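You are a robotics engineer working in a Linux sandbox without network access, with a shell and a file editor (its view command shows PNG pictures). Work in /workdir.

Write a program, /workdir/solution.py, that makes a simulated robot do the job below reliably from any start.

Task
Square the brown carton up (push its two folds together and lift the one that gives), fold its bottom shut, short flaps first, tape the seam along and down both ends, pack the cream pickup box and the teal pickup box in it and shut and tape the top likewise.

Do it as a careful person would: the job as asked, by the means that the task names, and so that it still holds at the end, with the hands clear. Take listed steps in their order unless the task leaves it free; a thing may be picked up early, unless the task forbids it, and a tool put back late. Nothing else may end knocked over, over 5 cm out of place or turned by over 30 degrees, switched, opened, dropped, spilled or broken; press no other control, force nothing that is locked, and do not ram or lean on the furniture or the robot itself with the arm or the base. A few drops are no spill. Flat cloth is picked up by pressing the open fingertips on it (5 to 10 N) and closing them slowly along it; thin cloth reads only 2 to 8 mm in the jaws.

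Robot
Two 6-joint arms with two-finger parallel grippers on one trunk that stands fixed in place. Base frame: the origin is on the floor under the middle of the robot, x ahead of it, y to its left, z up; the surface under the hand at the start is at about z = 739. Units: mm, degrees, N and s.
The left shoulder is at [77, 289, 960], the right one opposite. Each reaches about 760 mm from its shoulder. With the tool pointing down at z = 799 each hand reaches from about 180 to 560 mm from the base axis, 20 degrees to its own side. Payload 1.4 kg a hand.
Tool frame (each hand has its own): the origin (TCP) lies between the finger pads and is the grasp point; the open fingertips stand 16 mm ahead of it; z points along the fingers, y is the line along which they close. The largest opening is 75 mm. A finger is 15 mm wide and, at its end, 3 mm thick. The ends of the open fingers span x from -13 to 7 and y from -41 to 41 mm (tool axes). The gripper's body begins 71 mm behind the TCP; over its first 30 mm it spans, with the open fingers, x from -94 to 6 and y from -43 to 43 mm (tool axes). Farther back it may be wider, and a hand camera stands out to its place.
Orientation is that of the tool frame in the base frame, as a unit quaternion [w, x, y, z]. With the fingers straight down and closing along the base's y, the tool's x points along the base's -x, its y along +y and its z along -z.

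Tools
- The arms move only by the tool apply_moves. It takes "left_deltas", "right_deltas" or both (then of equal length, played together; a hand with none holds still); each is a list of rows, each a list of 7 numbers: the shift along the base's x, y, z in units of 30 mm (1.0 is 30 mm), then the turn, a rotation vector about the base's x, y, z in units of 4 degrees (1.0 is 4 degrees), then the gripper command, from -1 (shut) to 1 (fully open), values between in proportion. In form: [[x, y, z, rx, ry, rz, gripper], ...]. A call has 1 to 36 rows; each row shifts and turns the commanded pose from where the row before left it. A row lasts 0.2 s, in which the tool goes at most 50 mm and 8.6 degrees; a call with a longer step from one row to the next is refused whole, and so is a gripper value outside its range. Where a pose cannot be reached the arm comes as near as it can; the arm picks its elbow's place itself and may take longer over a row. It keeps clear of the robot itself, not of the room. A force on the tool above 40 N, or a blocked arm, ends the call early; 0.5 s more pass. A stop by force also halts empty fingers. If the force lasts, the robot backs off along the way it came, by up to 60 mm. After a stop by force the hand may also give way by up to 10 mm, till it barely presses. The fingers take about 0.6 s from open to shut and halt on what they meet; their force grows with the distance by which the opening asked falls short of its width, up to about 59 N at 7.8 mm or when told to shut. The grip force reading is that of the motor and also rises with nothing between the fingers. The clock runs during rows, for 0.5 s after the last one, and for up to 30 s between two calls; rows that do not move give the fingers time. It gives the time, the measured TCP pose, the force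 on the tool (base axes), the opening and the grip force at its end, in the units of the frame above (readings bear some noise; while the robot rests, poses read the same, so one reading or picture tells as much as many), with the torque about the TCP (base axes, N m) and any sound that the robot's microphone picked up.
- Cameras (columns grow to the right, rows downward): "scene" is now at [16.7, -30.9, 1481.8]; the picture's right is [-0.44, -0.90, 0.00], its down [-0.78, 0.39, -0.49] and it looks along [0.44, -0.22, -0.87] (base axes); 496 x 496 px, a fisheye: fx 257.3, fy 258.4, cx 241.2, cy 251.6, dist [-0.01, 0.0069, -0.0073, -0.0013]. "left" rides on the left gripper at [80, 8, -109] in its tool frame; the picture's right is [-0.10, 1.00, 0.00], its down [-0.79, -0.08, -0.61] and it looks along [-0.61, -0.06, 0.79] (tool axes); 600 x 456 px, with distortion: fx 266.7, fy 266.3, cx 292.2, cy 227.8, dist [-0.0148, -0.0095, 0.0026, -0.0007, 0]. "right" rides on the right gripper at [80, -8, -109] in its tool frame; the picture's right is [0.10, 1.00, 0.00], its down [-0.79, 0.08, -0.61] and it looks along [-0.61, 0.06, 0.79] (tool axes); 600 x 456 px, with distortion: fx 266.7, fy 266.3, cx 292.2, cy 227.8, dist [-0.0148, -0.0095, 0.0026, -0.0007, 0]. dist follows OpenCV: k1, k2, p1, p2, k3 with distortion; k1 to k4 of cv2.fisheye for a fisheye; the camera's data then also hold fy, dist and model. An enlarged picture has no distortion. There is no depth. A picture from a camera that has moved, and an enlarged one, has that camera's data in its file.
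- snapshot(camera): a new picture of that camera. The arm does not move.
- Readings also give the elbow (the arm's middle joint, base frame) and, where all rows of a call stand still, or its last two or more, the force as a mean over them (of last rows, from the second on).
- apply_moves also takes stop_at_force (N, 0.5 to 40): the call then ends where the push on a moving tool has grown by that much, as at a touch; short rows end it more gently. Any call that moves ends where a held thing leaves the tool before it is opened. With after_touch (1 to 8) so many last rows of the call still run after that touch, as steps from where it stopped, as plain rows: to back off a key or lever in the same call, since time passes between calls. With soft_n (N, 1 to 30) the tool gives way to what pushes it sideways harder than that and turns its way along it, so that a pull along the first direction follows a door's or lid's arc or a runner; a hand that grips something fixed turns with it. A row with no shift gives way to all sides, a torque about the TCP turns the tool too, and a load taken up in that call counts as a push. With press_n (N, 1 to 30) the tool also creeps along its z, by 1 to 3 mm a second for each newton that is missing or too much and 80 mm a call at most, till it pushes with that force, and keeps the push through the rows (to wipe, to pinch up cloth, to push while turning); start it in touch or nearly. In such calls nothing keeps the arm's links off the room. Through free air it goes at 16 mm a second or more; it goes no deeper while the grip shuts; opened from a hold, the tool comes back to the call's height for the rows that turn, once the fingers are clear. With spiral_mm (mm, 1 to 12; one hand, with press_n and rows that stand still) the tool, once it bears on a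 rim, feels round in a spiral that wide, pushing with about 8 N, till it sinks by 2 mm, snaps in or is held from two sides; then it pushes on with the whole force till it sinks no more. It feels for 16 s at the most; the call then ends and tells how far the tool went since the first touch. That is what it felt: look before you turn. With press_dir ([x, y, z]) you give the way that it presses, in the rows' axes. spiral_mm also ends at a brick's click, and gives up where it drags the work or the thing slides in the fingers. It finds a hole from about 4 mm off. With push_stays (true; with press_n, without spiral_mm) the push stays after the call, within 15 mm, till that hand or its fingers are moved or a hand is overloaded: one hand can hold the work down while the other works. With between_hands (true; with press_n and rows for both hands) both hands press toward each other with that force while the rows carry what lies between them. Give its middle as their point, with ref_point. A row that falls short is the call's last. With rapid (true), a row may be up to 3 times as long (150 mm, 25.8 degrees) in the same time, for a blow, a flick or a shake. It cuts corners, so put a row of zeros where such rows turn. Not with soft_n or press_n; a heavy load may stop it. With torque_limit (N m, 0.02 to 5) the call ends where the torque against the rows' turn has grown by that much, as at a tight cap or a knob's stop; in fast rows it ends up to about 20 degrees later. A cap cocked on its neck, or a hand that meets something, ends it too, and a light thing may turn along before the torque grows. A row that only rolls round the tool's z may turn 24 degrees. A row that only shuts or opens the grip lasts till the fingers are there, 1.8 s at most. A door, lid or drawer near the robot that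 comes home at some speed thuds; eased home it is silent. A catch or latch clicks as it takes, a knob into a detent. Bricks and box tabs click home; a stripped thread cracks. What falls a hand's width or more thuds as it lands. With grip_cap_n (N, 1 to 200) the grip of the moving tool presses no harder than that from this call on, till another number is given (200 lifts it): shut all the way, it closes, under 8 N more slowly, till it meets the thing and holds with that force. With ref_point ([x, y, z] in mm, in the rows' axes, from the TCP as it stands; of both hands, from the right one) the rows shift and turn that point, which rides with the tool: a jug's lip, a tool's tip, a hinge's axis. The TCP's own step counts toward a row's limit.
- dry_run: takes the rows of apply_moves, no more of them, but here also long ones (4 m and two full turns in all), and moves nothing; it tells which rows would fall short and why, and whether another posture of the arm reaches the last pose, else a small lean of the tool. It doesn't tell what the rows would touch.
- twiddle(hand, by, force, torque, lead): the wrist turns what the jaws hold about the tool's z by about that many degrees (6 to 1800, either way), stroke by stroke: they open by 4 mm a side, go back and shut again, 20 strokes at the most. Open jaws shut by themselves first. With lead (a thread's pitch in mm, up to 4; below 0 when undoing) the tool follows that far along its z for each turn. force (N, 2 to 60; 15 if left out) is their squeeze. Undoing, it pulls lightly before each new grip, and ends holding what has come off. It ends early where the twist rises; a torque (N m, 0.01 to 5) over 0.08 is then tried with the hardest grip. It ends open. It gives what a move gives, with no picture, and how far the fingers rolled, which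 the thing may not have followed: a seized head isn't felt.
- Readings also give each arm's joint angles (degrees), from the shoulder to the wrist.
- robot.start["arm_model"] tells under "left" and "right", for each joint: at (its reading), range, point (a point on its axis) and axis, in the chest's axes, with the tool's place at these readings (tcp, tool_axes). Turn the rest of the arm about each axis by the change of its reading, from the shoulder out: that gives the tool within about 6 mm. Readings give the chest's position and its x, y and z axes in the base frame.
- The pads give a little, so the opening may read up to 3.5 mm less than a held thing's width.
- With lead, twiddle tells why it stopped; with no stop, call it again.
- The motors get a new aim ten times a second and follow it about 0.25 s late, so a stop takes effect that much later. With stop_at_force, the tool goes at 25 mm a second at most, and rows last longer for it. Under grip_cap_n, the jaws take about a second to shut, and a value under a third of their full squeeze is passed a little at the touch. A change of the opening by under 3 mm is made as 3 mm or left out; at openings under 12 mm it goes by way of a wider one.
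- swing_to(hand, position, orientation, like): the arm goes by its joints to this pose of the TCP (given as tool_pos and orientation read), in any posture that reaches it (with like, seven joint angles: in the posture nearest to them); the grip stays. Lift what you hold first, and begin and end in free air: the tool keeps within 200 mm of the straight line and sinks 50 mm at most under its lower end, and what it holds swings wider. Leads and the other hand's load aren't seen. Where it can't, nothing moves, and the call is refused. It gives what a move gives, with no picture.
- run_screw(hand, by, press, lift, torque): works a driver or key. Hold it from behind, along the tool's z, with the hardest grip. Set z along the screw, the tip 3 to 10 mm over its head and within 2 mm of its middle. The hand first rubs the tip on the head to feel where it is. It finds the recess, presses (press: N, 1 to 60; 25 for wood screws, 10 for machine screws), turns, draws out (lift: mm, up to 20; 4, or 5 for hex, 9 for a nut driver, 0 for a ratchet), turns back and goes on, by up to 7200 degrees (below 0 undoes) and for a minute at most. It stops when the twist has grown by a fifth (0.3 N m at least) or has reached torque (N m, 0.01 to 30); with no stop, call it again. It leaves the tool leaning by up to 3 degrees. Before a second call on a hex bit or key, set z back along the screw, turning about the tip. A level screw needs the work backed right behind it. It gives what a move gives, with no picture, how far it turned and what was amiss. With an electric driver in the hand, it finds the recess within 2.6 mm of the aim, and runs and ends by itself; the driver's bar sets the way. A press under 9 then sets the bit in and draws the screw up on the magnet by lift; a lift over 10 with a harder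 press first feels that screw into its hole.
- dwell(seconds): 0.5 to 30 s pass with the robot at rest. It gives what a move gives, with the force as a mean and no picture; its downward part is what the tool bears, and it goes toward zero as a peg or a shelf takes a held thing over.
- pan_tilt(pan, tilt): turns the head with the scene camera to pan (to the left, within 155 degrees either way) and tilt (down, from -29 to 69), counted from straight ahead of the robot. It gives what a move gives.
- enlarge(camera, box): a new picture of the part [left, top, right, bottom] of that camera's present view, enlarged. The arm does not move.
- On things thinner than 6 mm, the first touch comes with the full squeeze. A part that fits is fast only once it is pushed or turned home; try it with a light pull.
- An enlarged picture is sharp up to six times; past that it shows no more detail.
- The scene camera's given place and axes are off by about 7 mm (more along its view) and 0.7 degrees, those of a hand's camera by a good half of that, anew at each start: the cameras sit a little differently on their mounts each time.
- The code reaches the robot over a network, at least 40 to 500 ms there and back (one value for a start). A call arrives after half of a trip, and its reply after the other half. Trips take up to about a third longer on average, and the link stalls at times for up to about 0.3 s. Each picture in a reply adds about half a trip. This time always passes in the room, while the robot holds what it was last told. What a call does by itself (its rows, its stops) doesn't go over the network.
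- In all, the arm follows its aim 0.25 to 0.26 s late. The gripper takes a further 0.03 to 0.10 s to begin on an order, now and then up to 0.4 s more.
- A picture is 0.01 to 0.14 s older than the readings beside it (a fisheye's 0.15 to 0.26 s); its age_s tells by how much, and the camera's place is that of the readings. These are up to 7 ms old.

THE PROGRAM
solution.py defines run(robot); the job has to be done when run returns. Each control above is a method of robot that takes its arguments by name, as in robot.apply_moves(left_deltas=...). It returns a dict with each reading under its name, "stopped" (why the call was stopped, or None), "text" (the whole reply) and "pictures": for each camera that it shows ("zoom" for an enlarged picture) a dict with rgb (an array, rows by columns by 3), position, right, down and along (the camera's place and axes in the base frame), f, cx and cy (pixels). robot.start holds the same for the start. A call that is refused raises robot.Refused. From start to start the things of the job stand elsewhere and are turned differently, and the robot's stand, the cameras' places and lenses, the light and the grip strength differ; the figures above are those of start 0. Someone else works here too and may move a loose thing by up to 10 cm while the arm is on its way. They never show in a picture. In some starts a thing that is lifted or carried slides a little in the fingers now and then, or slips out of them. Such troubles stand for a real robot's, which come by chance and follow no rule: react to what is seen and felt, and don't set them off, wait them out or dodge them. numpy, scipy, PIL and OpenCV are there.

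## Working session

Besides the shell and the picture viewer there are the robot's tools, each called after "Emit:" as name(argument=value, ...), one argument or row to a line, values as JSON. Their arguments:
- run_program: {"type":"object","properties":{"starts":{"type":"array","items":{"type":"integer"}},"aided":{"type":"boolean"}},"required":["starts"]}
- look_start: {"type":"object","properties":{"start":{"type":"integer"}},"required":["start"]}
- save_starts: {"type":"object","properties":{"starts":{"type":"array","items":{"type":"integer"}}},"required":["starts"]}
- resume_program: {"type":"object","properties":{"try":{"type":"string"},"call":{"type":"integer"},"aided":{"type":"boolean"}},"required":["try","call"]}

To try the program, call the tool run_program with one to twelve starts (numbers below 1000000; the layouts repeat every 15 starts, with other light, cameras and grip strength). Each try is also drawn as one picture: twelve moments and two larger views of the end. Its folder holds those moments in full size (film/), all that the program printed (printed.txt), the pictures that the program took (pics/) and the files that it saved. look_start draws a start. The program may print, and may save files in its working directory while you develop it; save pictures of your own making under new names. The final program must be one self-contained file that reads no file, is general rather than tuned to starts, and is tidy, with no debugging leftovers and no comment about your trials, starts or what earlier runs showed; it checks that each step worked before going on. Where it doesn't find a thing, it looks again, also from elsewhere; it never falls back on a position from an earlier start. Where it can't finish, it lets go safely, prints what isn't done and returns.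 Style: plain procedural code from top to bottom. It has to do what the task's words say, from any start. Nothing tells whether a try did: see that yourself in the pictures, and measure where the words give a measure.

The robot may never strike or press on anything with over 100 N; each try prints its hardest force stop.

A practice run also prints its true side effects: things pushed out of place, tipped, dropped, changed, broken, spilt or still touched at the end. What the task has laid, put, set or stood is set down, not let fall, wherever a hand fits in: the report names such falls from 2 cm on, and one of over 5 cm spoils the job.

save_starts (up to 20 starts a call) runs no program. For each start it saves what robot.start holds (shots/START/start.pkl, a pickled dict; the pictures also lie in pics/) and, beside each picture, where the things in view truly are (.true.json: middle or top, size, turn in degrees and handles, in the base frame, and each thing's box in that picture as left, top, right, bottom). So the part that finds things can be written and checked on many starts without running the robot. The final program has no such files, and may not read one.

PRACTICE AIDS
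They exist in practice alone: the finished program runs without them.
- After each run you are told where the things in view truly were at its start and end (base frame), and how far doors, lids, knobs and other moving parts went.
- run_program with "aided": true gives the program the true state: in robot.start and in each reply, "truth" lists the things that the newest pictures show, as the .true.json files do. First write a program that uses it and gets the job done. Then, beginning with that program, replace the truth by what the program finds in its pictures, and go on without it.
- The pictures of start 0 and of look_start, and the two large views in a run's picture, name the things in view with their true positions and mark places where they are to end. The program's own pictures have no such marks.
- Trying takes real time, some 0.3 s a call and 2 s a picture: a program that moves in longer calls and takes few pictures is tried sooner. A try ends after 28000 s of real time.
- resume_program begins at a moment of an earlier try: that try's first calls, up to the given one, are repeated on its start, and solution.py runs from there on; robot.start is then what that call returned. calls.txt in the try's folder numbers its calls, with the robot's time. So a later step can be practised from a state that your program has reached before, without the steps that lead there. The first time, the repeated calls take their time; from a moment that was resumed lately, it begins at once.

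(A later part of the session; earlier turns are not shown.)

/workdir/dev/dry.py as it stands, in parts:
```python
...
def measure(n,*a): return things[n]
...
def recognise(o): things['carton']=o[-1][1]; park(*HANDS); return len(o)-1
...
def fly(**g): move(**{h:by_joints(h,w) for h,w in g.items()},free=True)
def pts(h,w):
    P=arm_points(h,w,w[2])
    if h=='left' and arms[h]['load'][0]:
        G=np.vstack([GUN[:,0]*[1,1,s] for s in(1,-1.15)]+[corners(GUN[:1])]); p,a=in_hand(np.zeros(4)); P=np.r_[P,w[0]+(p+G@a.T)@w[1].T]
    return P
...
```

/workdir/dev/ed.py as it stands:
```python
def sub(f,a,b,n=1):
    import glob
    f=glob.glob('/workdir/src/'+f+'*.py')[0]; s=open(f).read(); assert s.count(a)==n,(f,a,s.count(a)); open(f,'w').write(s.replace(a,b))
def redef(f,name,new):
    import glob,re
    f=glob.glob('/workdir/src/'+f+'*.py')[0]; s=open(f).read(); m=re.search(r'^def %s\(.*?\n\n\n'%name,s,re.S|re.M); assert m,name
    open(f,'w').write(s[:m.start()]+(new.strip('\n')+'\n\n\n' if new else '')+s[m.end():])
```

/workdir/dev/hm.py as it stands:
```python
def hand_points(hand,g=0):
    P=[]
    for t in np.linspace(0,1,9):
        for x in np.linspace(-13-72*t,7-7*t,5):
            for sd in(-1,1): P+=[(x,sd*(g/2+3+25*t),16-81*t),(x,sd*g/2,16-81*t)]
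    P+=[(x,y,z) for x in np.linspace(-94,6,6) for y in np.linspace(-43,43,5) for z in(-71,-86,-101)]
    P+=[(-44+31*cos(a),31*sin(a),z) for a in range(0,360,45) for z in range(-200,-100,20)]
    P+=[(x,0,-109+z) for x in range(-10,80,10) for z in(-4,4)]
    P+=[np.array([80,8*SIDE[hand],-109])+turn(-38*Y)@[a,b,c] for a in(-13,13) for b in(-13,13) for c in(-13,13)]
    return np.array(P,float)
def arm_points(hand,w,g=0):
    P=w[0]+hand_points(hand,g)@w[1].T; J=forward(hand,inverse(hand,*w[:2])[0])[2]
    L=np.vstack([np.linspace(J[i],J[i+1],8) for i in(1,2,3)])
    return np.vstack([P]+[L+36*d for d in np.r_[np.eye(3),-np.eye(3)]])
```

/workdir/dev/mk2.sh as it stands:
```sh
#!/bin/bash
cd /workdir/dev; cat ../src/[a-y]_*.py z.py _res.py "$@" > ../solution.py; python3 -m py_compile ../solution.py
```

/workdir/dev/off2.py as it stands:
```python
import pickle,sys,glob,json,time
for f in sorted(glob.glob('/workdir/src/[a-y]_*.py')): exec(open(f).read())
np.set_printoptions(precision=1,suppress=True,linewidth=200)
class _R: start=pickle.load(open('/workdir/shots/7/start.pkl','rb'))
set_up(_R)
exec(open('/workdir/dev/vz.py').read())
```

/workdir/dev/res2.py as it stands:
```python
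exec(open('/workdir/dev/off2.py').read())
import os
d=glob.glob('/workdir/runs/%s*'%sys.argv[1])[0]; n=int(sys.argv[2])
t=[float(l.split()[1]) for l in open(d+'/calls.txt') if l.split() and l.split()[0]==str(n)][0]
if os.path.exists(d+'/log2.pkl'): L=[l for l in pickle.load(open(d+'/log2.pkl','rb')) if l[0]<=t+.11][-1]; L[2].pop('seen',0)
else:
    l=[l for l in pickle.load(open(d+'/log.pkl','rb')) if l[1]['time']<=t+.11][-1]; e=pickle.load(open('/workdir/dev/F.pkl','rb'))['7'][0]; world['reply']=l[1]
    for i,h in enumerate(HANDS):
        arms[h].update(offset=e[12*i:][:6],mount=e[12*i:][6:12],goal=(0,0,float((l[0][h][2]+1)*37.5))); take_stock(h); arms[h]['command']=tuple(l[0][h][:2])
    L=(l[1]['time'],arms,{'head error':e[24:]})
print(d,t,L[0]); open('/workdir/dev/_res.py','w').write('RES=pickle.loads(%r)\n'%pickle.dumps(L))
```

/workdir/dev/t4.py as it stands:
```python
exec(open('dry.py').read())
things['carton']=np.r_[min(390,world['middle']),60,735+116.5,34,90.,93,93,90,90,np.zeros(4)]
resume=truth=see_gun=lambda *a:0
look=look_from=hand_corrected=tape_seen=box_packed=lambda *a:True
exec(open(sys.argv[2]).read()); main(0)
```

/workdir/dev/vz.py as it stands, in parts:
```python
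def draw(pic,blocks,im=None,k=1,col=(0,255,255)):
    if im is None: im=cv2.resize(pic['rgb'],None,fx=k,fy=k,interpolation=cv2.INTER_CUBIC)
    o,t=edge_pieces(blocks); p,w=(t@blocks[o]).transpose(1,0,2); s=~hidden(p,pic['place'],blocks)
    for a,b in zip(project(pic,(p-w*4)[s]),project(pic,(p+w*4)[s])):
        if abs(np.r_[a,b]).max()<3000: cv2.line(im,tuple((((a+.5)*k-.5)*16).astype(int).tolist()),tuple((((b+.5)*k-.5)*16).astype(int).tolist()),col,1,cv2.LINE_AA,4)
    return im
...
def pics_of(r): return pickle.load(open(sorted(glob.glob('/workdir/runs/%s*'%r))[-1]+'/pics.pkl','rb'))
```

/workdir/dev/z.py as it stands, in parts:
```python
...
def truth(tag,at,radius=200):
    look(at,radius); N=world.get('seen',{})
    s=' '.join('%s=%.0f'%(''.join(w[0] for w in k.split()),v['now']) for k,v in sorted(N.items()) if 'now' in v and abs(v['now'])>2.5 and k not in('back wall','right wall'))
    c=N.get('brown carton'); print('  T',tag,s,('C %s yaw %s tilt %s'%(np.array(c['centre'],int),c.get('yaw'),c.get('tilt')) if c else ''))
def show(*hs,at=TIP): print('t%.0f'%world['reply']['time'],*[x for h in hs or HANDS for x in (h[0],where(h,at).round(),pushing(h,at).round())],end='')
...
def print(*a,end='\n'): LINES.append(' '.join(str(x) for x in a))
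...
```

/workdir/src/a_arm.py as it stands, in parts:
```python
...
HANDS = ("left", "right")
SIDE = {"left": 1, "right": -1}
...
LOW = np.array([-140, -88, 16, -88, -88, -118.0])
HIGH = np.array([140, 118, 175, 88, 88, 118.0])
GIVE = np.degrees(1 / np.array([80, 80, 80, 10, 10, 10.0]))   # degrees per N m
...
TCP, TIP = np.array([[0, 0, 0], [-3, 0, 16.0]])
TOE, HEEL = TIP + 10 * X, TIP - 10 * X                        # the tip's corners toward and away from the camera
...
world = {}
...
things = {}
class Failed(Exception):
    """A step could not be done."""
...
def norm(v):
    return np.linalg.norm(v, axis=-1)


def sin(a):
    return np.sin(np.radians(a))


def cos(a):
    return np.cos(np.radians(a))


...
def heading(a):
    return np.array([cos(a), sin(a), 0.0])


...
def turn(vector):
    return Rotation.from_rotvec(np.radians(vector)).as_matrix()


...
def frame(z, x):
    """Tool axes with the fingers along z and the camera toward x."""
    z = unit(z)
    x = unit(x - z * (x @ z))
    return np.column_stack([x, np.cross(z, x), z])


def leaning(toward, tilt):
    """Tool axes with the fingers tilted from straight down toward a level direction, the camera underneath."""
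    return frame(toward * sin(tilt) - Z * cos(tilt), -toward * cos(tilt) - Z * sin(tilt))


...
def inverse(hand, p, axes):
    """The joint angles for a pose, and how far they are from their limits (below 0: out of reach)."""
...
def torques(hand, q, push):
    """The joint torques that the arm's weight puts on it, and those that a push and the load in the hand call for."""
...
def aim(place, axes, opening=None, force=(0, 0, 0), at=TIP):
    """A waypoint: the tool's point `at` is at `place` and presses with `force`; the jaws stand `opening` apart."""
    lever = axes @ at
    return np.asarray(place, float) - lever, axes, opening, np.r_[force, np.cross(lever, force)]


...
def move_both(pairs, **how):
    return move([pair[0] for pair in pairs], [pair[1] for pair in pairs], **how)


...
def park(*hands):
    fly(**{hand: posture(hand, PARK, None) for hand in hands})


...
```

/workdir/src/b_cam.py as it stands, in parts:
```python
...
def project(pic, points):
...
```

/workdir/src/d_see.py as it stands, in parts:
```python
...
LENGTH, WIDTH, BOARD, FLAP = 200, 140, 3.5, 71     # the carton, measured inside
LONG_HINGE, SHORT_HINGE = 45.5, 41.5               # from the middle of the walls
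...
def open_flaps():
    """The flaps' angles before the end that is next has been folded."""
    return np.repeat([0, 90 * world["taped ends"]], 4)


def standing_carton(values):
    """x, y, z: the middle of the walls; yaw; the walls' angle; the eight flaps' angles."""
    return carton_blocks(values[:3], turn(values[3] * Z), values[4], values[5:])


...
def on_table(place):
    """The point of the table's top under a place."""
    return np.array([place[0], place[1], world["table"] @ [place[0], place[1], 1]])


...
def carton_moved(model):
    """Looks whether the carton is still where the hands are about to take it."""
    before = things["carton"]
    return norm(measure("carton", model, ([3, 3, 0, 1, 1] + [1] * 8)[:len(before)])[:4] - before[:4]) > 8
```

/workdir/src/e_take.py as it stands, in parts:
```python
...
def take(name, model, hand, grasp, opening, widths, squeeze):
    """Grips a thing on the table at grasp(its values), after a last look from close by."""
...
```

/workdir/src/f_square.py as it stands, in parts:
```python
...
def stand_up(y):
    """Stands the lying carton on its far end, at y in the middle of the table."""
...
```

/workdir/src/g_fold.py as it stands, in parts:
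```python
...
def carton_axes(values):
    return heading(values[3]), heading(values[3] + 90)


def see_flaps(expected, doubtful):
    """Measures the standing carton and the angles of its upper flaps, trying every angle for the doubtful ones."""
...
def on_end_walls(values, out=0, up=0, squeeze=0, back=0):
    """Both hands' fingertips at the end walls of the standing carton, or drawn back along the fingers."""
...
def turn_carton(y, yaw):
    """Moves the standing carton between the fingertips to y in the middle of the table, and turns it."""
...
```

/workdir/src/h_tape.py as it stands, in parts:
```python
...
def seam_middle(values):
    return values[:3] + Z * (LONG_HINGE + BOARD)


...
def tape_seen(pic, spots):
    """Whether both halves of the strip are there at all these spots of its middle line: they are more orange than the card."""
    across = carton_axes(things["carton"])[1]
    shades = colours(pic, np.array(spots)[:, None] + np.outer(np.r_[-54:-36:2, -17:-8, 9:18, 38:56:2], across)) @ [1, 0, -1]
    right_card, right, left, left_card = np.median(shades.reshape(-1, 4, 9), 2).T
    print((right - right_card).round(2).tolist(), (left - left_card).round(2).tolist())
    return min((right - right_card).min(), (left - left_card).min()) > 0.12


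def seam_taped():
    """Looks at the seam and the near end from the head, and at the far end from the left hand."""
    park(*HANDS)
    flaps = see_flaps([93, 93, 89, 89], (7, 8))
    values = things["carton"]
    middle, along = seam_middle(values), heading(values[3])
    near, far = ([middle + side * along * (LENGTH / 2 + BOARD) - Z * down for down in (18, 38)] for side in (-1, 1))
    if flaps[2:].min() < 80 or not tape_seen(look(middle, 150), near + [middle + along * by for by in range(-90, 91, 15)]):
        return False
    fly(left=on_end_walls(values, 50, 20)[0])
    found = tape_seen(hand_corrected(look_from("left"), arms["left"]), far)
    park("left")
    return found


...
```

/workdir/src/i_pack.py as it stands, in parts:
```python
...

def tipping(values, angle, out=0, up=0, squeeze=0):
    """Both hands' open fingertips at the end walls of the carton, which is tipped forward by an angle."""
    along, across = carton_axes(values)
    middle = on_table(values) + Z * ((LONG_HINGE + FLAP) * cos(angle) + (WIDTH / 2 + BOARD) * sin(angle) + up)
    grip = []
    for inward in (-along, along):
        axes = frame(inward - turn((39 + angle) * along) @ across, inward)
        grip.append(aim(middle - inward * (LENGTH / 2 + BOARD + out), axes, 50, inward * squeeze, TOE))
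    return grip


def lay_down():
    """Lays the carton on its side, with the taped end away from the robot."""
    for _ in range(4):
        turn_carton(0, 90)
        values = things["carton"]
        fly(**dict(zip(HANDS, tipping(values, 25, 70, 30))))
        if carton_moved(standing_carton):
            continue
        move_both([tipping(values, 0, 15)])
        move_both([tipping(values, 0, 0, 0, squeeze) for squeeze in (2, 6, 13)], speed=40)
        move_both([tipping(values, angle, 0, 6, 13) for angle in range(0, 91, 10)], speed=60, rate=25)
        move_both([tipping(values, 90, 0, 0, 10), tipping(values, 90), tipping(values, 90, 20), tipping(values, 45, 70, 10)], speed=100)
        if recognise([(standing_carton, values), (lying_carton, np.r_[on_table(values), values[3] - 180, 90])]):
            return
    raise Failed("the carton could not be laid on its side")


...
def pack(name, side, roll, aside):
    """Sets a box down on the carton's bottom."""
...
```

```bash
cd /workdir/dev
cat > e.py <<'E'
from ed import *
redef('i','tipping','''def tipping(values, angle, out=0, up=0, squeeze=0):
    """Both hands' open fingertips nearly square on the end walls of the carton, which is tipped forward by an angle."""
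    along, across = carton_axes(values)
    middle = on_table(values) + Z * ((LONG_HINGE + FLAP) * cos(angle) + (WIDTH / 2 + BOARD) * sin(angle) + up)
    grip = []
    for inward in (-along, along):
        axes = frame(inward * cos(16) - turn((39 + angle) * along) @ across * sin(16), inward)
        spot = middle + turn(angle * along) @ across * 20 - inward * (LENGTH / 2 + BOARD + out)
        grip.append(aim(spot, axes, 50, inward * squeeze, TOE))
    return grip
''')
sub('i','tipping(values, 25, 70, 30)','tipping(values, 20, 55, 20)')
sub('i','tipping(values, 45, 70, 10)','tipping(values, 45, 55, 10)')
sub('h','''    flaps = see_flaps([93, 93, 89, 89], (7, 8))
''','''    see_flaps([93, 93, 90, 90], ())
''')
sub('h','flaps[2:].min() < 80 or not','not')
E
python3 e.py; cat > f10.py <<'E'
def main(robot):
    resume(robot); print(seam_taped()); world['taped ends']=1
    lay_down(); stand_up(0); turn_carton(0,90); pack('cream box',-1,18,29); pack('teal box',1,14,24)
E
python3 t4.py 410 f10.py | sort -u; python3 t4.py 350 f10.py | sort -u; python3 res2.py 062 256;  ./mk2.sh f10.py
```

```text
True
[('main', 3), ('lay_down', 25)] {'right reach': (10, (9, array([  5.,  42., 129.,   7.,  77., 124.])))}
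[('main', 3), ('lay_down', 26)] {'right reach': (9, (1, array([  2.,  47., 126.,  13.,  78., 123.])))}
[('main', 3), ('pack', 70)] {'right reach': (0, (0, array([ 44.,  48.,  42.,  80.,   8., -39.])))}
[('recognise', 11)] {'right carton': (1, 0)}
True
[('main', 3), ('lay_down', 23)] {'right reach': (3, (0, array([ -1.,  49., 157., -87.,  69., 101.])))}
[('main', 3), ('lay_down', 24)] {'right reach': (8, (2, array([  5.,  50., 156., -92.,  66., 105.])))}
[('main', 3), ('lay_down', 25)] {'right reach': (11, (9, array([  4.,  41., 138.,   1.,  77., 125.])))}
[('main', 3), ('lay_down', 26)] {'right reach': (11, (0, array([  4.,  43., 136.,   5.,  78., 125.])))}
[('main', 3), ('stand_up', 108), ('raise_near_end', 96)] {'right beam': (23, 0)}
[('recognise', 11)] {'right carton': (5, 0)}
/workdir/runs/062_start12 500.6 500.6
```

```bash
cd /workdir/dev; cat > t8.py <<'E'
exec(open('dry.py').read())
def qc(h,w):
    q,m=inverse(h,*w[:2]); qq=q+GIVE*torques(h,q,w[3])[1]; return qq,min(m,(qq-LOW).min(),(HIGH-qq).min())
def g(v,angle,p0,lean,off):
    along, across = carton_axes(v); inward=-along
    middle = on_table(v) + Z * (116.5*cos(angle) + 73.5*sin(angle)+3)
    axes = frame(inward * sin(lean) - turn((p0 + angle) * along) @ across * cos(lean), inward)
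    return aim(middle + turn(angle * along) @ (across * off[0]+Z*off[1]) - inward * 103.5,axes,50,inward*12,TOE)
for lean in (66,70,74):
 for off in ((20,0),(12,8)):
  for p0 in (30,38):
   o=[]
   for x in (350,390):
    for yaw in (85,90,95):
      v=np.array([x,0,0,yaw]); o.append('%3.0f/%3.0f'%tuple(qc('left',g(v,a,p0,lean,off))[1] for a in (0,90)))
    o.append('|')
   print(lean,off,p0,*o,'low %.0f'%(pts('left',g(v,90,p0,lean,off))[:,2].min()-738))
E
python3 t8.py
```

```text
66 (20, 0) 30  17/ 22   8/ 19  -7/ 11 |  17/ 22  17/ 19   4/ 12 | low 23
66 (20, 0) 38  17/ 22  20/ 19   4/ 13 |  17/ 15  22/ 19  15/ 13 | low 21
66 (12, 8) 30  17/ 22  12/ 19  -2/ 12 |  17/ 22  21/ 19   8/ 13 | low 15
66 (12, 8) 38  17/ 22  22/ 19   9/ 13 |  17/ 14  22/ 19  19/ 14 | low 13
70 (20, 0) 30  14/ 19   9/ 16  -6/  8 |  14/ 19  18/ 16   5/  9 | low 16
70 (20, 0) 38  14/ 19  18/ 16   3/  9 |  14/ 16  18/ 16  14/ 10 | low 15
70 (12, 8) 30  14/ 19  13/ 16  -2/  9 |  14/ 19  18/ 16   8/ 10 | low 8
70 (12, 8) 38  14/ 19  18/ 16   8/ 10 |  14/ 15  18/ 16  18/ 11 | low 7
74 (20, 0) 30  11/ 16  10/ 13  -6/  3 |  11/ 16  15/ 13   4/  4 | low 9
74 (20, 0) 38  11/ 16  15/ 13   2/  3 |  11/ 16  15/ 13  12/  4 | low 9
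74 (12, 8) 30  11/ 16  14/ 13  -2/  4 |  11/ 16  15/ 13   8/  4 | low 1
74 (12, 8) 38  11/ 16  15/ 13   6/  4 |  11/ 16  15/ 13  16/  5 | low 1
```

```bash
cd /workdir/dev; cat > e.py <<'E'
from ed import *
sub('i','inward * cos(16)','inward * cos(19)')
sub('i','across * sin(16)','across * sin(19)')
sub('i','turn(angle * along) @ across * 20','turn(angle * along) @ (across * 17 + Z * 6)')
E
python3 e.py; ./mk2.sh f10.py
```

```text
(no output)
```

Emit:
resume_program(
  try="062_start12",
  call=256,
  aided=true,
)

```text
start 12: the program ran to its end; ended at 662 s after 72 calls; force stops 0; side effects: none; picture: runs/065_start12/film.png
truly, at the start (base frame, mm): brown carton middle [443.0, 45.0, 736.0], turned -7.0 degrees; cream pickup box middle [455.0, -342.0, 752.0], turned -180.0 degrees; brown carton inside top [438.0, 6.0, 808.0], turned -7.0 degrees; teal pickup box middle [573.0, -234.0, 752.0], turned 100.0 degrees; brown carton left wall middle [413.0, 49.0, 743.0], turned to 2.0 degrees (shut 90.0, open 0.0); brown carton left top flap middle [423.0, 125.0, 743.0], turned to 0.0 degrees (shut 90.0, open 0.0); brown carton front top flap middle [453.0, 126.0, 736.0], turned to 0.0 degrees (shut 90.0, open 0.0); brown carton left bottom flap middle [404.0, -28.0, 743.0], turned to 0.0 degrees (shut 90.0, open 0.0); brown carton front bottom flap middle [433.0, -36.0, 736.0], turned to 0.0 degrees (shut 90.0, open 0.0); brown carton back wall middle [582.0, 28.0, 745.0], turned to 178.0 degrees (shut 90.0, open 0.0); brown carton back top flap middle [592.0, 108.0, 745.0], turned to 0.0 degrees (shut 90.0, open 0.0); brown carton back bottom flap middle [572.0, -53.0, 745.0], turned to 0.0 degrees (shut 90.0, open 0.0); red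 tape gun middle [519.0, 301.0, 764.0], turned -1.0 degrees; brown carton right bottom flap middle [602.0, -53.0, 739.0], turned to -0.0 degrees (shut 90.0, open 0.0); green jack plug middle [592.0, -498.0, 777.0], turned -92.0 degrees; yellow jack plug middle [590.0, -558.0, 777.0], turned -92.0 degrees
truly, at the end (base frame, mm): brown carton middle [281.0, -2.0, 847.0], turned -90.0 degrees; cream pickup box middle [450.0, -360.0, 752.0], turned 170.0 degrees; brown carton inside top [352.0, -2.0, 889.0], turned -90.0 degrees; teal pickup box middle [584.0, -251.0, 752.0], turned 101.0 degrees; brown carton left wall middle [354.0, 100.0, 849.0], turned to 90.7 degrees (shut 90.0, open 0.0); brown carton right wall middle [353.0, -103.0, 849.0], turned to 90.7 degrees (shut 90.0, open 0.0); brown carton left bottom flap middle [353.0, 65.0, 889.0], turned to 93.4 degrees (shut 90.0, open 0.0); brown carton right bottom flap middle [352.0, -68.0, 888.0], turned to 93.8 degrees (shut 90.0, open 0.0); red tape gun middle [570.0, 363.0, 764.0], turned -47.0 degrees; green jack plug middle [592.0, -498.0, 777.0], turned -92.0 degrees; brown carton left top flap middle [356.0, 100.0, 772.0], turned to 0.8 degrees (shut 90.0, open 0.0); brown carton right top flap middle [355.0, -103.0, 772.0], turned to 0.5 degrees (shut 90.0, open 0.0); yellow jack plug middle [590.0, -558.0, 777.0], turned -92.0 degrees; brown carton back bottom flap middle [388.0, -1.0, 895.0], turned to 90.5 degrees (shut 90.0, open 0.0); brown carton front bottom flap middle [316.0, -2.0, 893.0], turned to 90.5 degrees (shut 90.0, open 0.0); brown carton back wall middle [425.0, -1.0, 851.0], turned to 89.3 degrees (shut 90.0, open 0.0)
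truly, parts that move: brown carton left wall turns from 90 (shut) to 0 (open) degrees: 2 at the start, 2 to 90.7 on the way, 90.7 at the end; brown carton left top flap turns from 90 (shut) to 0 (open) degrees: 0 at the start, 0 to 1.3 on the way, 0.8 at the end; brown carton front top flap turns from 90 (shut) to 0 (open) degrees: 0 at the start, -1.5 to 1.3 on the way, -1.5 at the end; brown carton left bottom flap turns from 90 (shut) to 0 (open) degrees: 0 at the start, 0 to 94.1 on the way, 93.4 at the end; brown carton front bottom flap turns from 90 (shut) to 0 (open) degrees: 0 at the start, 0 to 90.6 on the way, 90.5 at the end; brown carton back wall turns from 90 (shut) to 0 (open) degrees: 178 at the start, 89.3 to 178 on the way, 89.3 at the end; brown carton back top flap turns from 90 (shut) to 0 (open) degrees: 0 at the start, 0 to 0.7 on the way, 0.7 at the end; brown carton back bottom flap turns from 90 (shut) to 0 (open) degrees: 0 at the start, 0 to 90.6 on the way, 90.5 at the end
FAILED the carton could not be turned
```

```bash
cd /workdir/dev; cut -c1-260 ../runs/065*/lines.txt | sed 's/[bflr]bf=[0-9]* *//g'
```

```text
t504 #0 standing_ 390 57 845 30 91 94 94 84 88 3 -1 1 -0 0.36 lw=91 
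t504 #1 standing_ 390 58 845 31 91 93 94 84 88 3 -0 1 -0 0.37 lw=91 
[0.55, 0.55, 0.43, 0.48, 0.52, 0.56, 0.6, 0.61, 0.66, 0.68, 0.67, 0.7, 0.67, 0.72, 0.74] [0.66, 0.62, 0.39, 0.45, 0.51, 0.56, 0.6, 0.63, 0.65, 0.67, 0.69, 0.7, 0.72, 0.71, 0.73]
[0.3, 0.11] [0.2, 0.18]
False
t518 #4 standing_ 390 57 845 31 91 93 95 84 88 3 -0 1 -0 0.37 lw=91 
t533 #5 standing_ 393 2 845 93 90 93 94 84 88 2 1 1 -0 0.45 lw=91 
t538 #6 standing_ 393 2 845 93 91 93 94 84 88 2 1 1 -0 0.44 lw=91 
t555 #8 standing_ 346 2 845 89 90 92 95 90 92 8 2 0 -3 0.42 lw=91 
t562 #9 standing_ 346 2 845 89 90 92 95 90 92 8 2 0 -2 0.42 lw=91 
t574 #10 standing_ 347 1 845 89 90 92 95 90 92 8 3 -0 -2 0.41 lw=91 
t580 #11 standing_ 347 1 845 89 91 92 95 90 92 8 3 -0 -2 0.43 lw=91 
t592 #12 standing_ 347 -1 845 90 91 91 96 91 93 8 3 -0 -0 0.44 lw=91 
t597 #13 standing_ 347 -1 845 90 91 92 96 91 93 8 3 -0 -0 0.41 lw=91 
t610 #14 standing_ 347 -1 845 90 91 91 96 91 93 8 3 -0 -1 0.42 lw=91 
t615 #15 standing_ 347 -0 845 90 91 91 96 91 93 8 3 -1 -1 0.42 lw=91 
t627 #16 standing_ 347 -0 845 90 91 87 94 90 96 7 2 -2 -1 0.43 lw=91 
t632 #17 standing_ 347 -0 845 90 91 87 94 90 96 7 2 -2 -0 0.40 lw=91 
t645 #18 standing_ 347 -1 845 90 90 87 94 90 95 6 2 -0 -1 0.41 lw=91 
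t650 #19 standing_ 347 -1 845 90 91 87 94 90 95 6 2 -0 -0 0.39 lw=91 
t662 #20 standing_ 346 -0 845 90 91 87 94 90 95 7 2 0 0 0.41 lw=91 
FAILED the carton could not be turned
```

```bash
cd /workdir/dev
cat > t8.py <<'E'
exec(open('dry.py').read())
def qc(h,w):
    q,m=inverse(h,*w[:2]); qq=q+GIVE*torques(h,q,w[3])[1]; return qq,min(m,(qq-LOW).min(),(HIGH-qq).min())
def g(h,v,az,tilt,back=0,F=10):
    s=SIDE[h]; inward=-s*heading(v[3]); z=leaning(-s*heading(az),tilt)[:,2]; A=frame(z,s*np.cross(inward,z)*-1)
    if A[0,0]>0: A=frame(z,-A[:,0])
    return aim(v[:3]-inward*105-z*back,A,0,inward*F,TIP)
for v in ((390,0,790,90),(350,0,790,94),(390,0,900,90),(340,0,900,90),(390,30,860,60),(390,60,860,28),(350,60,790,28)):
  v=np.array(v,float); o=[]
  for h,az,t in(('left',90,52),('right',v[3]/2+45,52)):
    w=g(h,v,az,t); o+=[qc(h,w)[0].round().astype(int),'m%.0f'%qc(h,g(h,v,az,t,100,0))[1],(w[3][:3]@w[1]).round()]
  print(v,*o)
E
python3 t8.py
```

```text
[390.   0. 790.  90.] [-10  40 110  17 -57 -14] m36 [ 0. -6.  8.] [ 10  40 110  17  57  14] m36 [-0.  6.  8.]
[350.   0. 790.  94.] [-10  34 124   8 -57 -22] m36 [-0. -6.  8.] [ 11  36 118  16  58  10] m36 [-0.  6.  8.]
[390.   0. 900.  90.] [-10  26 104  38 -57 -14] m18 [ 0. -6.  8.] [ 10  26 104  38  57  14] m18 [-0.  6.  8.]
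[340.   0. 900.  90.] [-11  16 118  32 -57 -16] m21 [ 0. -6.  8.] [ 11  16 118  32  57  16] m21 [-0.  6.  8.]
[390.  30. 860.  60.] [-10  36  94  47 -59  30] m18 [ 0. -7.  7.] [ 17  14 138 -15  43  70] m38 [-0.  6.  8.]
[390.  60. 860.  28.] [-12  41  86  54 -57  55] m16 [-0. -9.  4.] [ 40   9 154 -44   8 125] m0 [0. 7. 7.]
[350.  60. 790.  28.] [-13  41 105  34 -57  53] m36 [-0. -9.  4.] [ 47  33 161 -77   2 130] m-6 [0. 7. 7.]
```

```bash
cd /workdir/dev; cat > e.py <<'E'
from ed import *
redef('g','on_end_walls','''def on_end_walls(line, out=0, squeeze=0, back=0):
    """The outsides of both hands' fingertips where a line (x, y, z, yaw) meets the end walls, or drawn back along the fingers."""
    along, across = carton_axes(line)
    grip = []
    for inward, toward in ((-along, -Y), (along, heading(45 + line[3] / 2))):
        axes = frame(leaning(toward, 52)[:, 2], across)
        grip.append(aim(line[:3] - inward * (LENGTH / 2 + BOARD + 2 + out) - axes[:, 2] * back, axes, 0, inward * squeeze))
    return grip


def carry_by_end_walls(model, lines, squeeze):
    """Takes the carton between the fingertips on the first line and leaves it on the last. Returns whether it was there to take."""
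    fly(**dict(zip(HANDS, on_end_walls(lines[0], 25, back=100))))
    if carton_moved(model):
        return False
    move_both([on_end_walls(lines[0], 15)])
    move_both([on_end_walls(lines[0], 0, force) for force in (2, 5, squeeze)], speed=40)
    move_both([on_end_walls(line, 0, squeeze) for line in lines], speed=50)
    move_both([on_end_walls(lines[-1]), on_end_walls(lines[-1], 20), on_end_walls(lines[-1], 30, back=100)], speed=100)
    park(*HANDS)
    return True
''')
redef('g','turn_carton','''def turn_carton(y, yaw):
    """Moves the standing carton between the fingertips to y in the middle of the table, and turns it."""
    for attempt in range(6):
        start = things["carton"][:4]
        goal = np.array([min(world["middle"], 390), y, start[2], yaw + np.clip(yaw - start[3], -5, 5)])
        if norm(goal[:2] - start[:2]) < 18 + 2 * attempt and abs(yaw - start[3]) < 4 + attempt:
            return
        lines = [start + s * (goal - start) + [0, 0, 15 if 0 < s < 1 else 12, 0] for s in np.linspace(0, 1, 7)]
        if carry_by_end_walls(standing_carton, lines, 9):
            things["carton"] = np.r_[goal, things["carton"][4:]]
            measure("carton", standing_carton, [6, 6, 0, 4, 1] + [2] * 8)
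    raise Failed("the carton could not be turned")
''')
redef('i','tipping','')
redef('i','lay_down','''def turn_over():
    """Turns the carton onto its taped bottom by two quarter turns: lifted behind its middle, it tips forward by its own weight."""
    turn_carton(0, 90)
    place, quarters, half = on_table([min(world["middle"], 390), 0]), 0, WIDTH / 2 + BOARD
    stages = [(standing_carton, np.r_[place + Z * (LONG_HINGE + FLAP), 90, 90, open_flaps()[::-1]]),
              (lying_carton, np.r_[place, -90, 90]),
              (standing_carton, np.r_[place + Z * (LONG_HINGE + BOARD / 2), 90, 90, open_flaps()])]
    for _ in range(7):
        values = things["carton"]
        yaw = values[3] + 180 * quarters
        behind, low, high, end = ((28, LONG_HINGE + FLAP - 11, 153, place - X * 11 + Z * (half + 28)),
                                  (32, half, 117, place + Z * (LONG_HINGE + BOARD / 2 + 32)))[quarters]
        start, top = on_table(values) + heading(yaw + 90) * behind + Z * low, on_table(end) + Z * high
        if carry_by_end_walls(stages[quarters][0], [np.r_[start, yaw]] + [np.r_[top, 90]] * 8 + [np.r_[end, 90]], 10):
            quarters = recognise(stages)
        if quarters == 2:
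            return
    raise Failed("the carton could not be turned over")
''')
E
python3 e.py; cat > f10.py <<'E'
def main(robot):
    resume(robot); print(seam_taped()); world['taped ends']=1
    turn_over(); turn_carton(0,90); pack('cream box',-1,18,29); pack('teal box',1,14,24)
E
sed -i "s/^def recognise.*/def recognise(o): i=1 if len(o)==3 and len(things['carton'])>5 else len(o)-1; things['carton']=o[i][1]; park(*HANDS); return i/" dry.py
python3 t4.py 410 f10.py | sort -u; python3 t4.py 350 f10.py | sort -u; ./mk2.sh f10.py
cat > q2.py <<'E'
exec(open('/workdir/dev/off2.py').read())
P=pics_of('065'); p=P[3]; v=P[1]['fit'][1]; im=draw(p,standing_carton(v)); al,ac=carton_axes(v)
for d in (18,38):
  for q in project(p,seam_middle(v)+al*103.5-Z*d+np.outer([-54,-38,-17,-9,9,17,38,54],ac)): cv2.circle(im,tuple(q.astype(int).tolist()),1,(0,255,0),-1)
cv2.imwrite('/workdir/m.png',cv2.resize((255*(im[:300,:400,::-1]/255)**.6).astype(np.uint8),None,fx=2,fy=2))
E
python3 q2.py
```

```text
True
True
```

View /workdir/m.png

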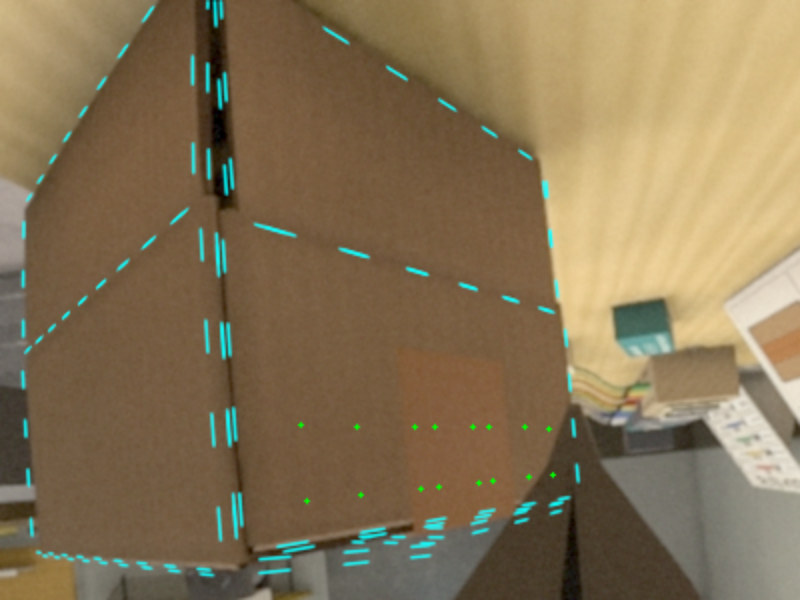

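```bash
cd /workdir/dev; cat > e.py <<'E'
from ed import *
sub('h','fly(left=on_end_walls(values, 50, 20)[0])','fly(left=aim(middle + along * 160, leaning(-Y, 54), 0))')
sub('h','(18, 38)','(18, 46)')
sub('h','> 0.12','> 0.05')
sub('h','    across = carton_axes(things["carton"])[1]\n','    across, pic = carton_axes(things["carton"])[1], {**pic, "rgb": cv2.blur(np.float32(pic["rgb"]), (3, 3))}\n')
E
python3 e.py; python3 t4.py 410 f10.py | sort -u; ./mk2.sh f10.py
```

```text
True
```

Emit:
resume_program(
  try="062_start12",
  call=256,
  aided=true,
)

```text
start 12: the program ran to its end; ended at 685 s after 85 calls; force stops 0; side effects: none; picture: runs/066_start12/film.png
truly, at the start (base frame, mm): brown carton middle [443.0, 45.0, 736.0], turned -7.0 degrees; cream pickup box middle [455.0, -342.0, 752.0], turned -180.0 degrees; brown carton inside top [438.0, 6.0, 808.0], turned -7.0 degrees; teal pickup box middle [573.0, -234.0, 752.0], turned 100.0 degrees; brown carton left wall middle [413.0, 49.0, 743.0], turned to 2.0 degrees (shut 90.0, open 0.0); brown carton left top flap middle [423.0, 125.0, 743.0], turned to 0.0 degrees (shut 90.0, open 0.0); brown carton front top flap middle [453.0, 126.0, 736.0], turned to 0.0 degrees (shut 90.0, open 0.0); brown carton left bottom flap middle [404.0, -28.0, 743.0], turned to 0.0 degrees (shut 90.0, open 0.0); brown carton front bottom flap middle [433.0, -36.0, 736.0], turned to 0.0 degrees (shut 90.0, open 0.0); brown carton back wall middle [582.0, 28.0, 745.0], turned to 178.0 degrees (shut 90.0, open 0.0); brown carton back top flap middle [592.0, 108.0, 745.0], turned to 0.0 degrees (shut 90.0, open 0.0); brown carton back bottom flap middle [572.0, -53.0, 745.0], turned to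 0.0 degrees (shut 90.0, open 0.0); red tape gun middle [519.0, 301.0, 764.0], turned -1.0 degrees; brown carton right bottom flap middle [602.0, -53.0, 739.0], turned to -0.0 degrees (shut 90.0, open 0.0); green jack plug middle [592.0, -498.0, 777.0], turned -92.0 degrees; yellow jack plug middle [590.0, -558.0, 777.0], turned -92.0 degrees
truly, at the end (base frame, mm): brown carton middle [342.0, -1.0, 851.0], turned -91.0 degrees; cream pickup box middle [455.0, -342.0, 752.0], turned -180.0 degrees; brown carton inside top [414.0, -2.0, 891.0], turned -91.0 degrees; teal pickup box middle [584.0, -251.0, 752.0], turned 101.0 degrees; brown carton right wall middle [413.0, -103.0, 851.0], turned to 90.7 degrees (shut 90.0, open 0.0); brown carton left wall middle [416.0, 101.0, 851.0], turned to 90.7 degrees (shut 90.0, open 0.0); brown carton right bottom flap middle [413.0, -67.0, 891.0], turned to 93.5 degrees (shut 90.0, open 0.0); brown carton left bottom flap middle [416.0, 66.0, 891.0], turned to 93.4 degrees (shut 90.0, open 0.0); red tape gun middle [570.0, 363.0, 764.0], turned -47.0 degrees; green jack plug middle [592.0, -498.0, 777.0], turned -92.0 degrees; brown carton right top flap middle [413.0, -103.0, 774.0], turned to -0.0 degrees (shut 90.0, open 0.0); brown carton left top flap middle [416.0, 100.0, 774.0], turned to 1.3 degrees (shut 90.0, open 0.0); yellow jack plug middle [590.0, -558.0, 777.0], turned -92.0 degrees; brown carton front bottom flap middle [378.0, -1.0, 896.0], turned to 90.5 degrees (shut 90.0, open 0.0); brown carton back bottom flap middle [450.0, 0.0, 896.0], turned to 90.4 degrees (shut 90.0, open 0.0); red jack plug middle [588.0, -618.0, 777.0], turned -92.0 degrees
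truly, parts that move: brown carton left wall turns from 90 (shut) to 0 (open) degrees: 2 at the start, 2 to 90.7 on the way, 90.7 at the end; brown carton left top flap turns from 90 (shut) to 0 (open) degrees: 0 at the start, 0 to 1.3 on the way, 1.3 at the end; brown carton front top flap turns from 90 (shut) to 0 (open) degrees: 0 at the start, 0 to 1.3 on the way, 0.3 at the end; brown carton left bottom flap turns from 90 (shut) to 0 (open) degrees: 0 at the start, 0 to 94.1 on the way, 93.4 at the end; brown carton front bottom flap turns from 90 (shut) to 0 (open) degrees: 0 at the start, 0 to 90.6 on the way, 90.5 at the end; brown carton back wall turns from 90 (shut) to 0 (open) degrees: 178 at the start, 89.3 to 178 on the way, 89.3 at the end; brown carton back top flap turns from 90 (shut) to 0 (open) degrees: 0 at the start, 0 to 2.2 on the way, 1.6 at the end; brown carton back bottom flap turns from 90 (shut) to 0 (open) degrees: 0 at the start, 0 to 90.6 on the way, 90.4 at the end
FAILED the carton could not be turned over
```

```bash
cd /workdir/dev; cut -c1-200 ../runs/066*/lines.txt | sed 's/[bflr]bf=[0-9]* *//g' | tail -n +4
```

```text
[0.18, 0.15] [0.19, 0.19]
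True
t517 #4 standing_ 390 57 845 31 91 97 94 90 84 3 -0 1 0 0.36 lw=91 
t531 #5 standing_ 387 2 845 93 91 97 95 90 84 3 -0 1 0 0.39 lw=91 
t535 #6 standing_ 387 2 845 93 91 97 95 90 84 3 -0 1 0 0.39 lw=91 
t551 #8 standing_ 409 1 845 89 91 89 90 88 90 1 1 1 -2 0.44 lw=91 
t557 #9 standing_ 408 0 845 89 91 89 90 88 91 2 1 1 -2 0.44 lw=91 
t573 #11 standing_ 407 2 845 89 91 88 92 89 90 2 1 0 2 0.43 lw=91 
t579 #12 standing_ 407 2 845 89 90 88 92 88 90 2 1 0 2 0.43 lw=91 
t595 #14 standing_ 409 1 845 89 91 92 90 87 89 2 1 0 -1 0.43 lw=91 
t601 #15 standing_ 409 1 845 89 91 92 90 87 89 2 1 1 -1 0.45 lw=91 
t617 #17 standing_ 407 0 845 89 91 92 88 88 90 2 2 0 1 0.45 lw=91 
t623 #18 standing_ 407 0 845 89 91 92 88 89 90 2 3 0 1 0.42 lw=91 
t639 #20 standing_ 408 1 845 89 91 89 91 87 91 2 1 0 -1 0.45 lw=91 
t645 #21 standing_ 408 1 845 89 91 89 91 87 90 2 1 0 -1 0.46 lw=91 
t661 #23 standing_ 408 0 845 89 91 92 88 88 90 1 2 0 -3 0.43 lw=91 
t667 #24 standing_ 408 1 845 89 91 92 88 88 90 1 2 0 -3 0.45 lw=91 
t683 #26 standing_ 408 1 845 89 91 91 89 89 90 1 1 0 -1 0.42 lw=91 
FAILED the carton could not be turned over
```

```bash
cd /workdir/dev; grep " 53[0-6]\.[0-9] s" ../runs/066*/calls.txt; cat > f11.py <<'E'
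def g(p,rot=0,out=0,F=0):
    return [aim(p-i*(105.5+out),turn(rot*Y)@frame(leaning(i,52)[:,2],-X),0,i*F) for i in (-Y,Y)]
def main(robot):
    resume(robot); world['taped ends']=1; v=things['carton']; p=v[:3]+[-28,0,-11]
    move_both([g(p,-35,15)]); move_both([g(p,-35,0,f) for f in (2, 6, 10)], speed=40)
    for u,r,f in ((15,-35,10),(30,-35,10),(48,-35,10),(48,-35,10),(48,-35,6),(48,-35,10),(48,-15,10),(48,15,10),(48,45,10),(20,55,10),(-4,55,10)):
        move_both([g(p+Z*u,r,0,f)],speed=40,rate=20); show(); truth(str((u,r,f)),v[:3],170)
E

```

```text
270 531.4 s apply_moves
271 531.4 s enlarge
272 535.2 s apply_moves
273 535.3 s enlarge
```

```bash
cd /workdir/dev; python3 res2.py 066 273; ./mk2.sh f11.py
```

```text
/workdir/runs/066_start12 535.3 535.2
```

Emit:
resume_program(
  try="066_start12",
  call=273,
  aided=true,
)

```text
start 12: the program ran to its end; ended at 555 s after 24 calls; force stops 0; side effects: carton right is still touched; carton left is still touched; picture: runs/067_start12/film.png
truly, at the start (base frame, mm): brown carton middle [443.0, 45.0, 736.0], turned -7.0 degrees; cream pickup box middle [455.0, -342.0, 752.0], turned -180.0 degrees; brown carton inside top [438.0, 6.0, 808.0], turned -7.0 degrees; teal pickup box middle [573.0, -234.0, 752.0], turned 100.0 degrees; brown carton left wall middle [413.0, 49.0, 743.0], turned to 2.0 degrees (shut 90.0, open 0.0); brown carton left top flap middle [423.0, 125.0, 743.0], turned to 0.0 degrees (shut 90.0, open 0.0); brown carton front top flap middle [453.0, 126.0, 736.0], turned to 0.0 degrees (shut 90.0, open 0.0); brown carton left bottom flap middle [404.0, -28.0, 743.0], turned to 0.0 degrees (shut 90.0, open 0.0); brown carton front bottom flap middle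 [433.0, -36.0, 736.0], turned to 0.0 degrees (shut 90.0, open 0.0); brown carton back wall middle [582.0, 28.0, 745.0], turned to 178.0 degrees (shut 90.0, open 0.0); brown carton back top flap middle [592.0, 108.0, 745.0], turned to 0.0 degrees (shut 90.0, open 0.0); brown carton back bottom flap middle [572.0, -53.0, 745.0], turned to 0.0 degrees (shut 90.0, open 0.0); red tape gun middle [519.0, 301.0, 764.0], turned -1.0 degrees; brown carton right bottom flap middle [602.0, -53.0, 739.0], turned to -0.0 degrees (shut 90.0, open 0.0); green jack plug middle [592.0, -498.0, 777.0], turned -92.0 degrees; yellow jack plug middle [590.0, -558.0, 777.0], turned -92.0 degrees
truly, at the end (base frame, mm): brown carton middle [376.0, 2.0, 887.0], turned -91.0 degrees; cream pickup box middle [455.0, -342.0, 752.0], turned -180.0 degrees; teal pickup box middle [584.0, -251.0, 752.0], turned 101.0 degrees; brown carton right wall middle [356.0, -99.0, 817.0], turned to 90.7 degrees (shut 90.0, open 0.0); brown carton left wall middle [358.0, 105.0, 818.0], turned to 90.7 degrees (shut 90.0, open 0.0); brown carton right bottom flap middle [394.0, -64.0, 808.0], turned to 94.1 degrees (shut 90.0, open 0.0); brown carton left top flap middle [283.0, 105.0, 838.0], turned to 1.3 degrees (shut 90.0, open 0.0); brown carton right top flap middle [281.0, -98.0, 838.0], turned to -0.0 degrees (shut 90.0, open 0.0); brown carton front bottom flap middle [410.0, 1.0, 841.0], turned to 90.6 degrees (shut 90.0, open 0.0); brown carton back bottom flap middle [391.0, 3.0, 771.0], turned to 90.5 degrees (shut 90.0, open 0.0); brown carton back wall middle [338.0, 4.0, 748.0], turned to 89.3 degrees (shut 90.0, open 0.0); brown carton front top flap middle [297.0, 2.0, 908.0], turned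 to 1.1 degrees (shut 90.0, open 0.0); brown carton back top flap middle [260.0, 5.0, 770.0], turned to 1.3 degrees (shut 90.0, open 0.0); red tape gun middle [570.0, 363.0, 764.0], turned -47.0 degrees; carton leaflet middle [802.0, -54.0, 867.0], turned -103.0 degrees
truly, parts that move: brown carton left wall turns from 90 (shut) to 0 (open) degrees: 2 at the start, 2 to 90.7 on the way, 90.7 at the end; brown carton left top flap turns from 90 (shut) to 0 (open) degrees: 0 at the start, 0 to 1.3 on the way, 1.3 at the end; brown carton front top flap turns from 90 (shut) to 0 (open) degrees: 0 at the start, 0 to 1.3 on the way, 1.1 at the end; brown carton left bottom flap turns from 90 (shut) to 0 (open) degrees: 0 at the start, 0 to 93.8 on the way, 93.1 at the end; brown carton front bottom flap turns from 90 (shut) to 0 (open) degrees: 0 at the start, 0 to 90.6 on the way, 90.6 at the end; brown carton back wall turns from 90 (shut) to 0 (open) degrees: 178 at the start, 89.3 to 178 on the way, 89.3 at the end; brown carton back top flap turns from 90 (shut) to 0 (open) degrees: 0 at the start, 0 to 1.4 on the way, 1.3 at the end; brown carton back bottom flap turns from 90 (shut) to 0 (open) degrees: 0 at the start, 0 to 90.6 on the way, 90.5 at the end
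```

```bash
cd /workdir/dev; cut -c1-200 ../runs/067*/lines.txt | sed 's/[bf]bf.*C /C /' | paste - -
```

```text
t540 l [358. 107. 848.] [-0. -9.  0.] r [ 353. -100.  846.] [0. 9. 0.]	  T (15, -35, 10) C [320   2 865] yaw -91.0 tilt 91
t541 l [359. 107. 864.] [ -0. -10.   0.] r [ 353. -100.  861.] [0. 9. 0.]	  T (30, -35, 10) C [322   3 885] yaw -91.0 tilt 97
t542 l [360. 107. 881.] [ -0. -10.   0.] r [ 353. -101.  879.] [0. 9. 0.]	  T (48, -35, 10) C [325   3 906] yaw -91.0 tilt 104
t543 l [360. 107. 881.] [ -0. -10.   0.] r [ 353. -101.  879.] [0. 9. 0.]	  T (48, -35, 10) C [325   3 907] yaw -91.0 tilt 105
t544 l [361. 108. 884.] [ 0. -6.  0.] r [ 355. -101.  880.] [0. 5. 0.]	  T (48, -35, 6) C [341   2 917] yaw -91.0 tilt 130
t545 l [360. 107. 885.] [  1. -11.   0.] r [ 355. -100.  881.] [0. 9. 1.]	  T (48, -35, 10) C [343   2 918] yaw -91.0 tilt 133
t547 l [361. 107. 882.] [-0. -9.  1.] r [ 357. -101.  877.] [-1.  7.  2.]	  T (48, -15, 10) C [356   1 920] yaw -90.0 tilt 153
t549 l [362. 107. 882.] [-0. -9.  1.] r [ 357. -101.  879.] [1. 8. 1.]	  T (48, 15, 10) C [376   1 920] yaw -90.0 tilt 177
t552 l [362. 107. 882.] [-1. -9.  1.] r [ 357. -101.  879.] [0. 8. 1.]	  T (48, 45, 10) C [391   1 911] yaw -90.0 tilt 150
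!!! reach (-5, 'left', 0, array([ -7.,  66.,  70.,  93., -57.,  -7.])) [('main', 1510), ('move_both', 259)]	!!! reach (-5, 'right', 0, array([ 7., 66., 70., 93., 58.,  8.])) [('main', 1510), ('move_both', 259)]
t553 l [372. 107. 844.] [  0. -11.  -1.] r [ 372. -100.  838.] [ 1. 10. -1.]	  T (20, 55, 10) C [394   2 886] yaw -91.0 tilt 158
!!! reach (-4, 'left', 0, array([ -7.,  67.,  70.,  92., -57.,  -7.])) [('main', 1510), ('move_both', 259)]	!!! reach (-3, 'right', 0, array([ 7., 67., 70., 91., 58.,  8.])) [('main', 1510), ('move_both', 259)]
t555 l [369. 107. 829.] [ -1. -11.  -1.] r [ 369. -100.  822.] [-0. 10. -0.]	  T (-4, 55, 10) C [376   2 887] yaw -91.0 tilt 165
```

```bash
cd /workdir/dev
cat > e.py <<'E'
from ed import *
sub('g','''where a line (x, y, z, yaw) meets the end walls, or drawn back along the fingers."""''','''where a line meets the end walls, or drawn back along the fingers.

    A line is x, y, z, yaw and how far the hands are turned about it.
    """''')
sub('g','axes = frame(leaning(toward, 52)[:, 2], across)','axes = turn(line[4] * along) @ frame(leaning(toward, 52)[:, 2], across)')
sub('g','lines = [start + s * (goal - start) + [0, 0, 15 if 0 < s < 1 else 12, 0] for','lines = [np.r_[start + s * (goal - start), 0] + [0, 0, 15 if 0 < s < 1 else 10, 0, 0] for')
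sub('g','on_end_walls(lines[0], 25, back=100)','on_end_walls(lines[0] * [1, 1, 1, 1, 0], 25, back=100)')
sub('g','on_end_walls(lines[-1], 30, back=100)','on_end_walls(lines[-1] * [1, 1, 1, 1, 0], 30, back=100)')
redef('i','turn_over','''def tipping(values, lying, place):
    """The lines through the carton, a little behind its centre of weight, as it is tipped forward by a quarter turn."""
    half, to_flaps, to_bottom = WIDTH / 2 + BOARD, LONG_HINGE + FLAP, LONG_HINGE + BOARD / 2
    behind, ahead, height = (22, to_bottom + 22, half) if lying else (12, half + 12, to_flaps - 8)
    yaw = values[3] + 180 * lying
    start, lines = on_table(values) + heading(yaw + 90) * behind, []
    for s in np.linspace(0, 1, 10):
        up = height * cos(90 * s) + ahead * sin(90 * s) + (7 if 0 < s < 1 else -2 * s)
        lines.append(np.r_[start + s * (place - start) + Z * up, yaw + s * (90 - yaw), 88 * s - 48])
    return lines


def turn_over():
    """Turns the carton onto its taped bottom by two quarter turns."""
    turn_carton(0, 90)
    place, quarters = on_table([min(world["middle"], 380), 0]), 0
    stages = [(standing_carton, np.r_[place + Z * (LONG_HINGE + FLAP), 90, 90, open_flaps()[::-1]]),
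              (lying_carton, np.r_[place, -90, 90]),
              (standing_carton, np.r_[place + Z * (LONG_HINGE + BOARD / 2), 90, 90, open_flaps()])]
    for _ in range(7):
        if carry_by_end_walls(stages[quarters][0], tipping(things["carton"], quarters, place), 12):
            quarters = recognise(stages)
        if quarters == 2:
            return
    raise Failed("the carton could not be turned over")
''')
E
python3 e.py; cat > f10.py <<'E'
def main(robot):
    resume(robot); world['taped ends']=1
    turn_over(); turn_carton(0,90); pack('cream box',-1,18,29); pack('teal box',1,14,24)
E
python3 t4.py 410 f10.py | sort -u; python3 t4.py 350 f10.py | sort -u; ./mk2.sh f10.py
```

```text
(no output)
```

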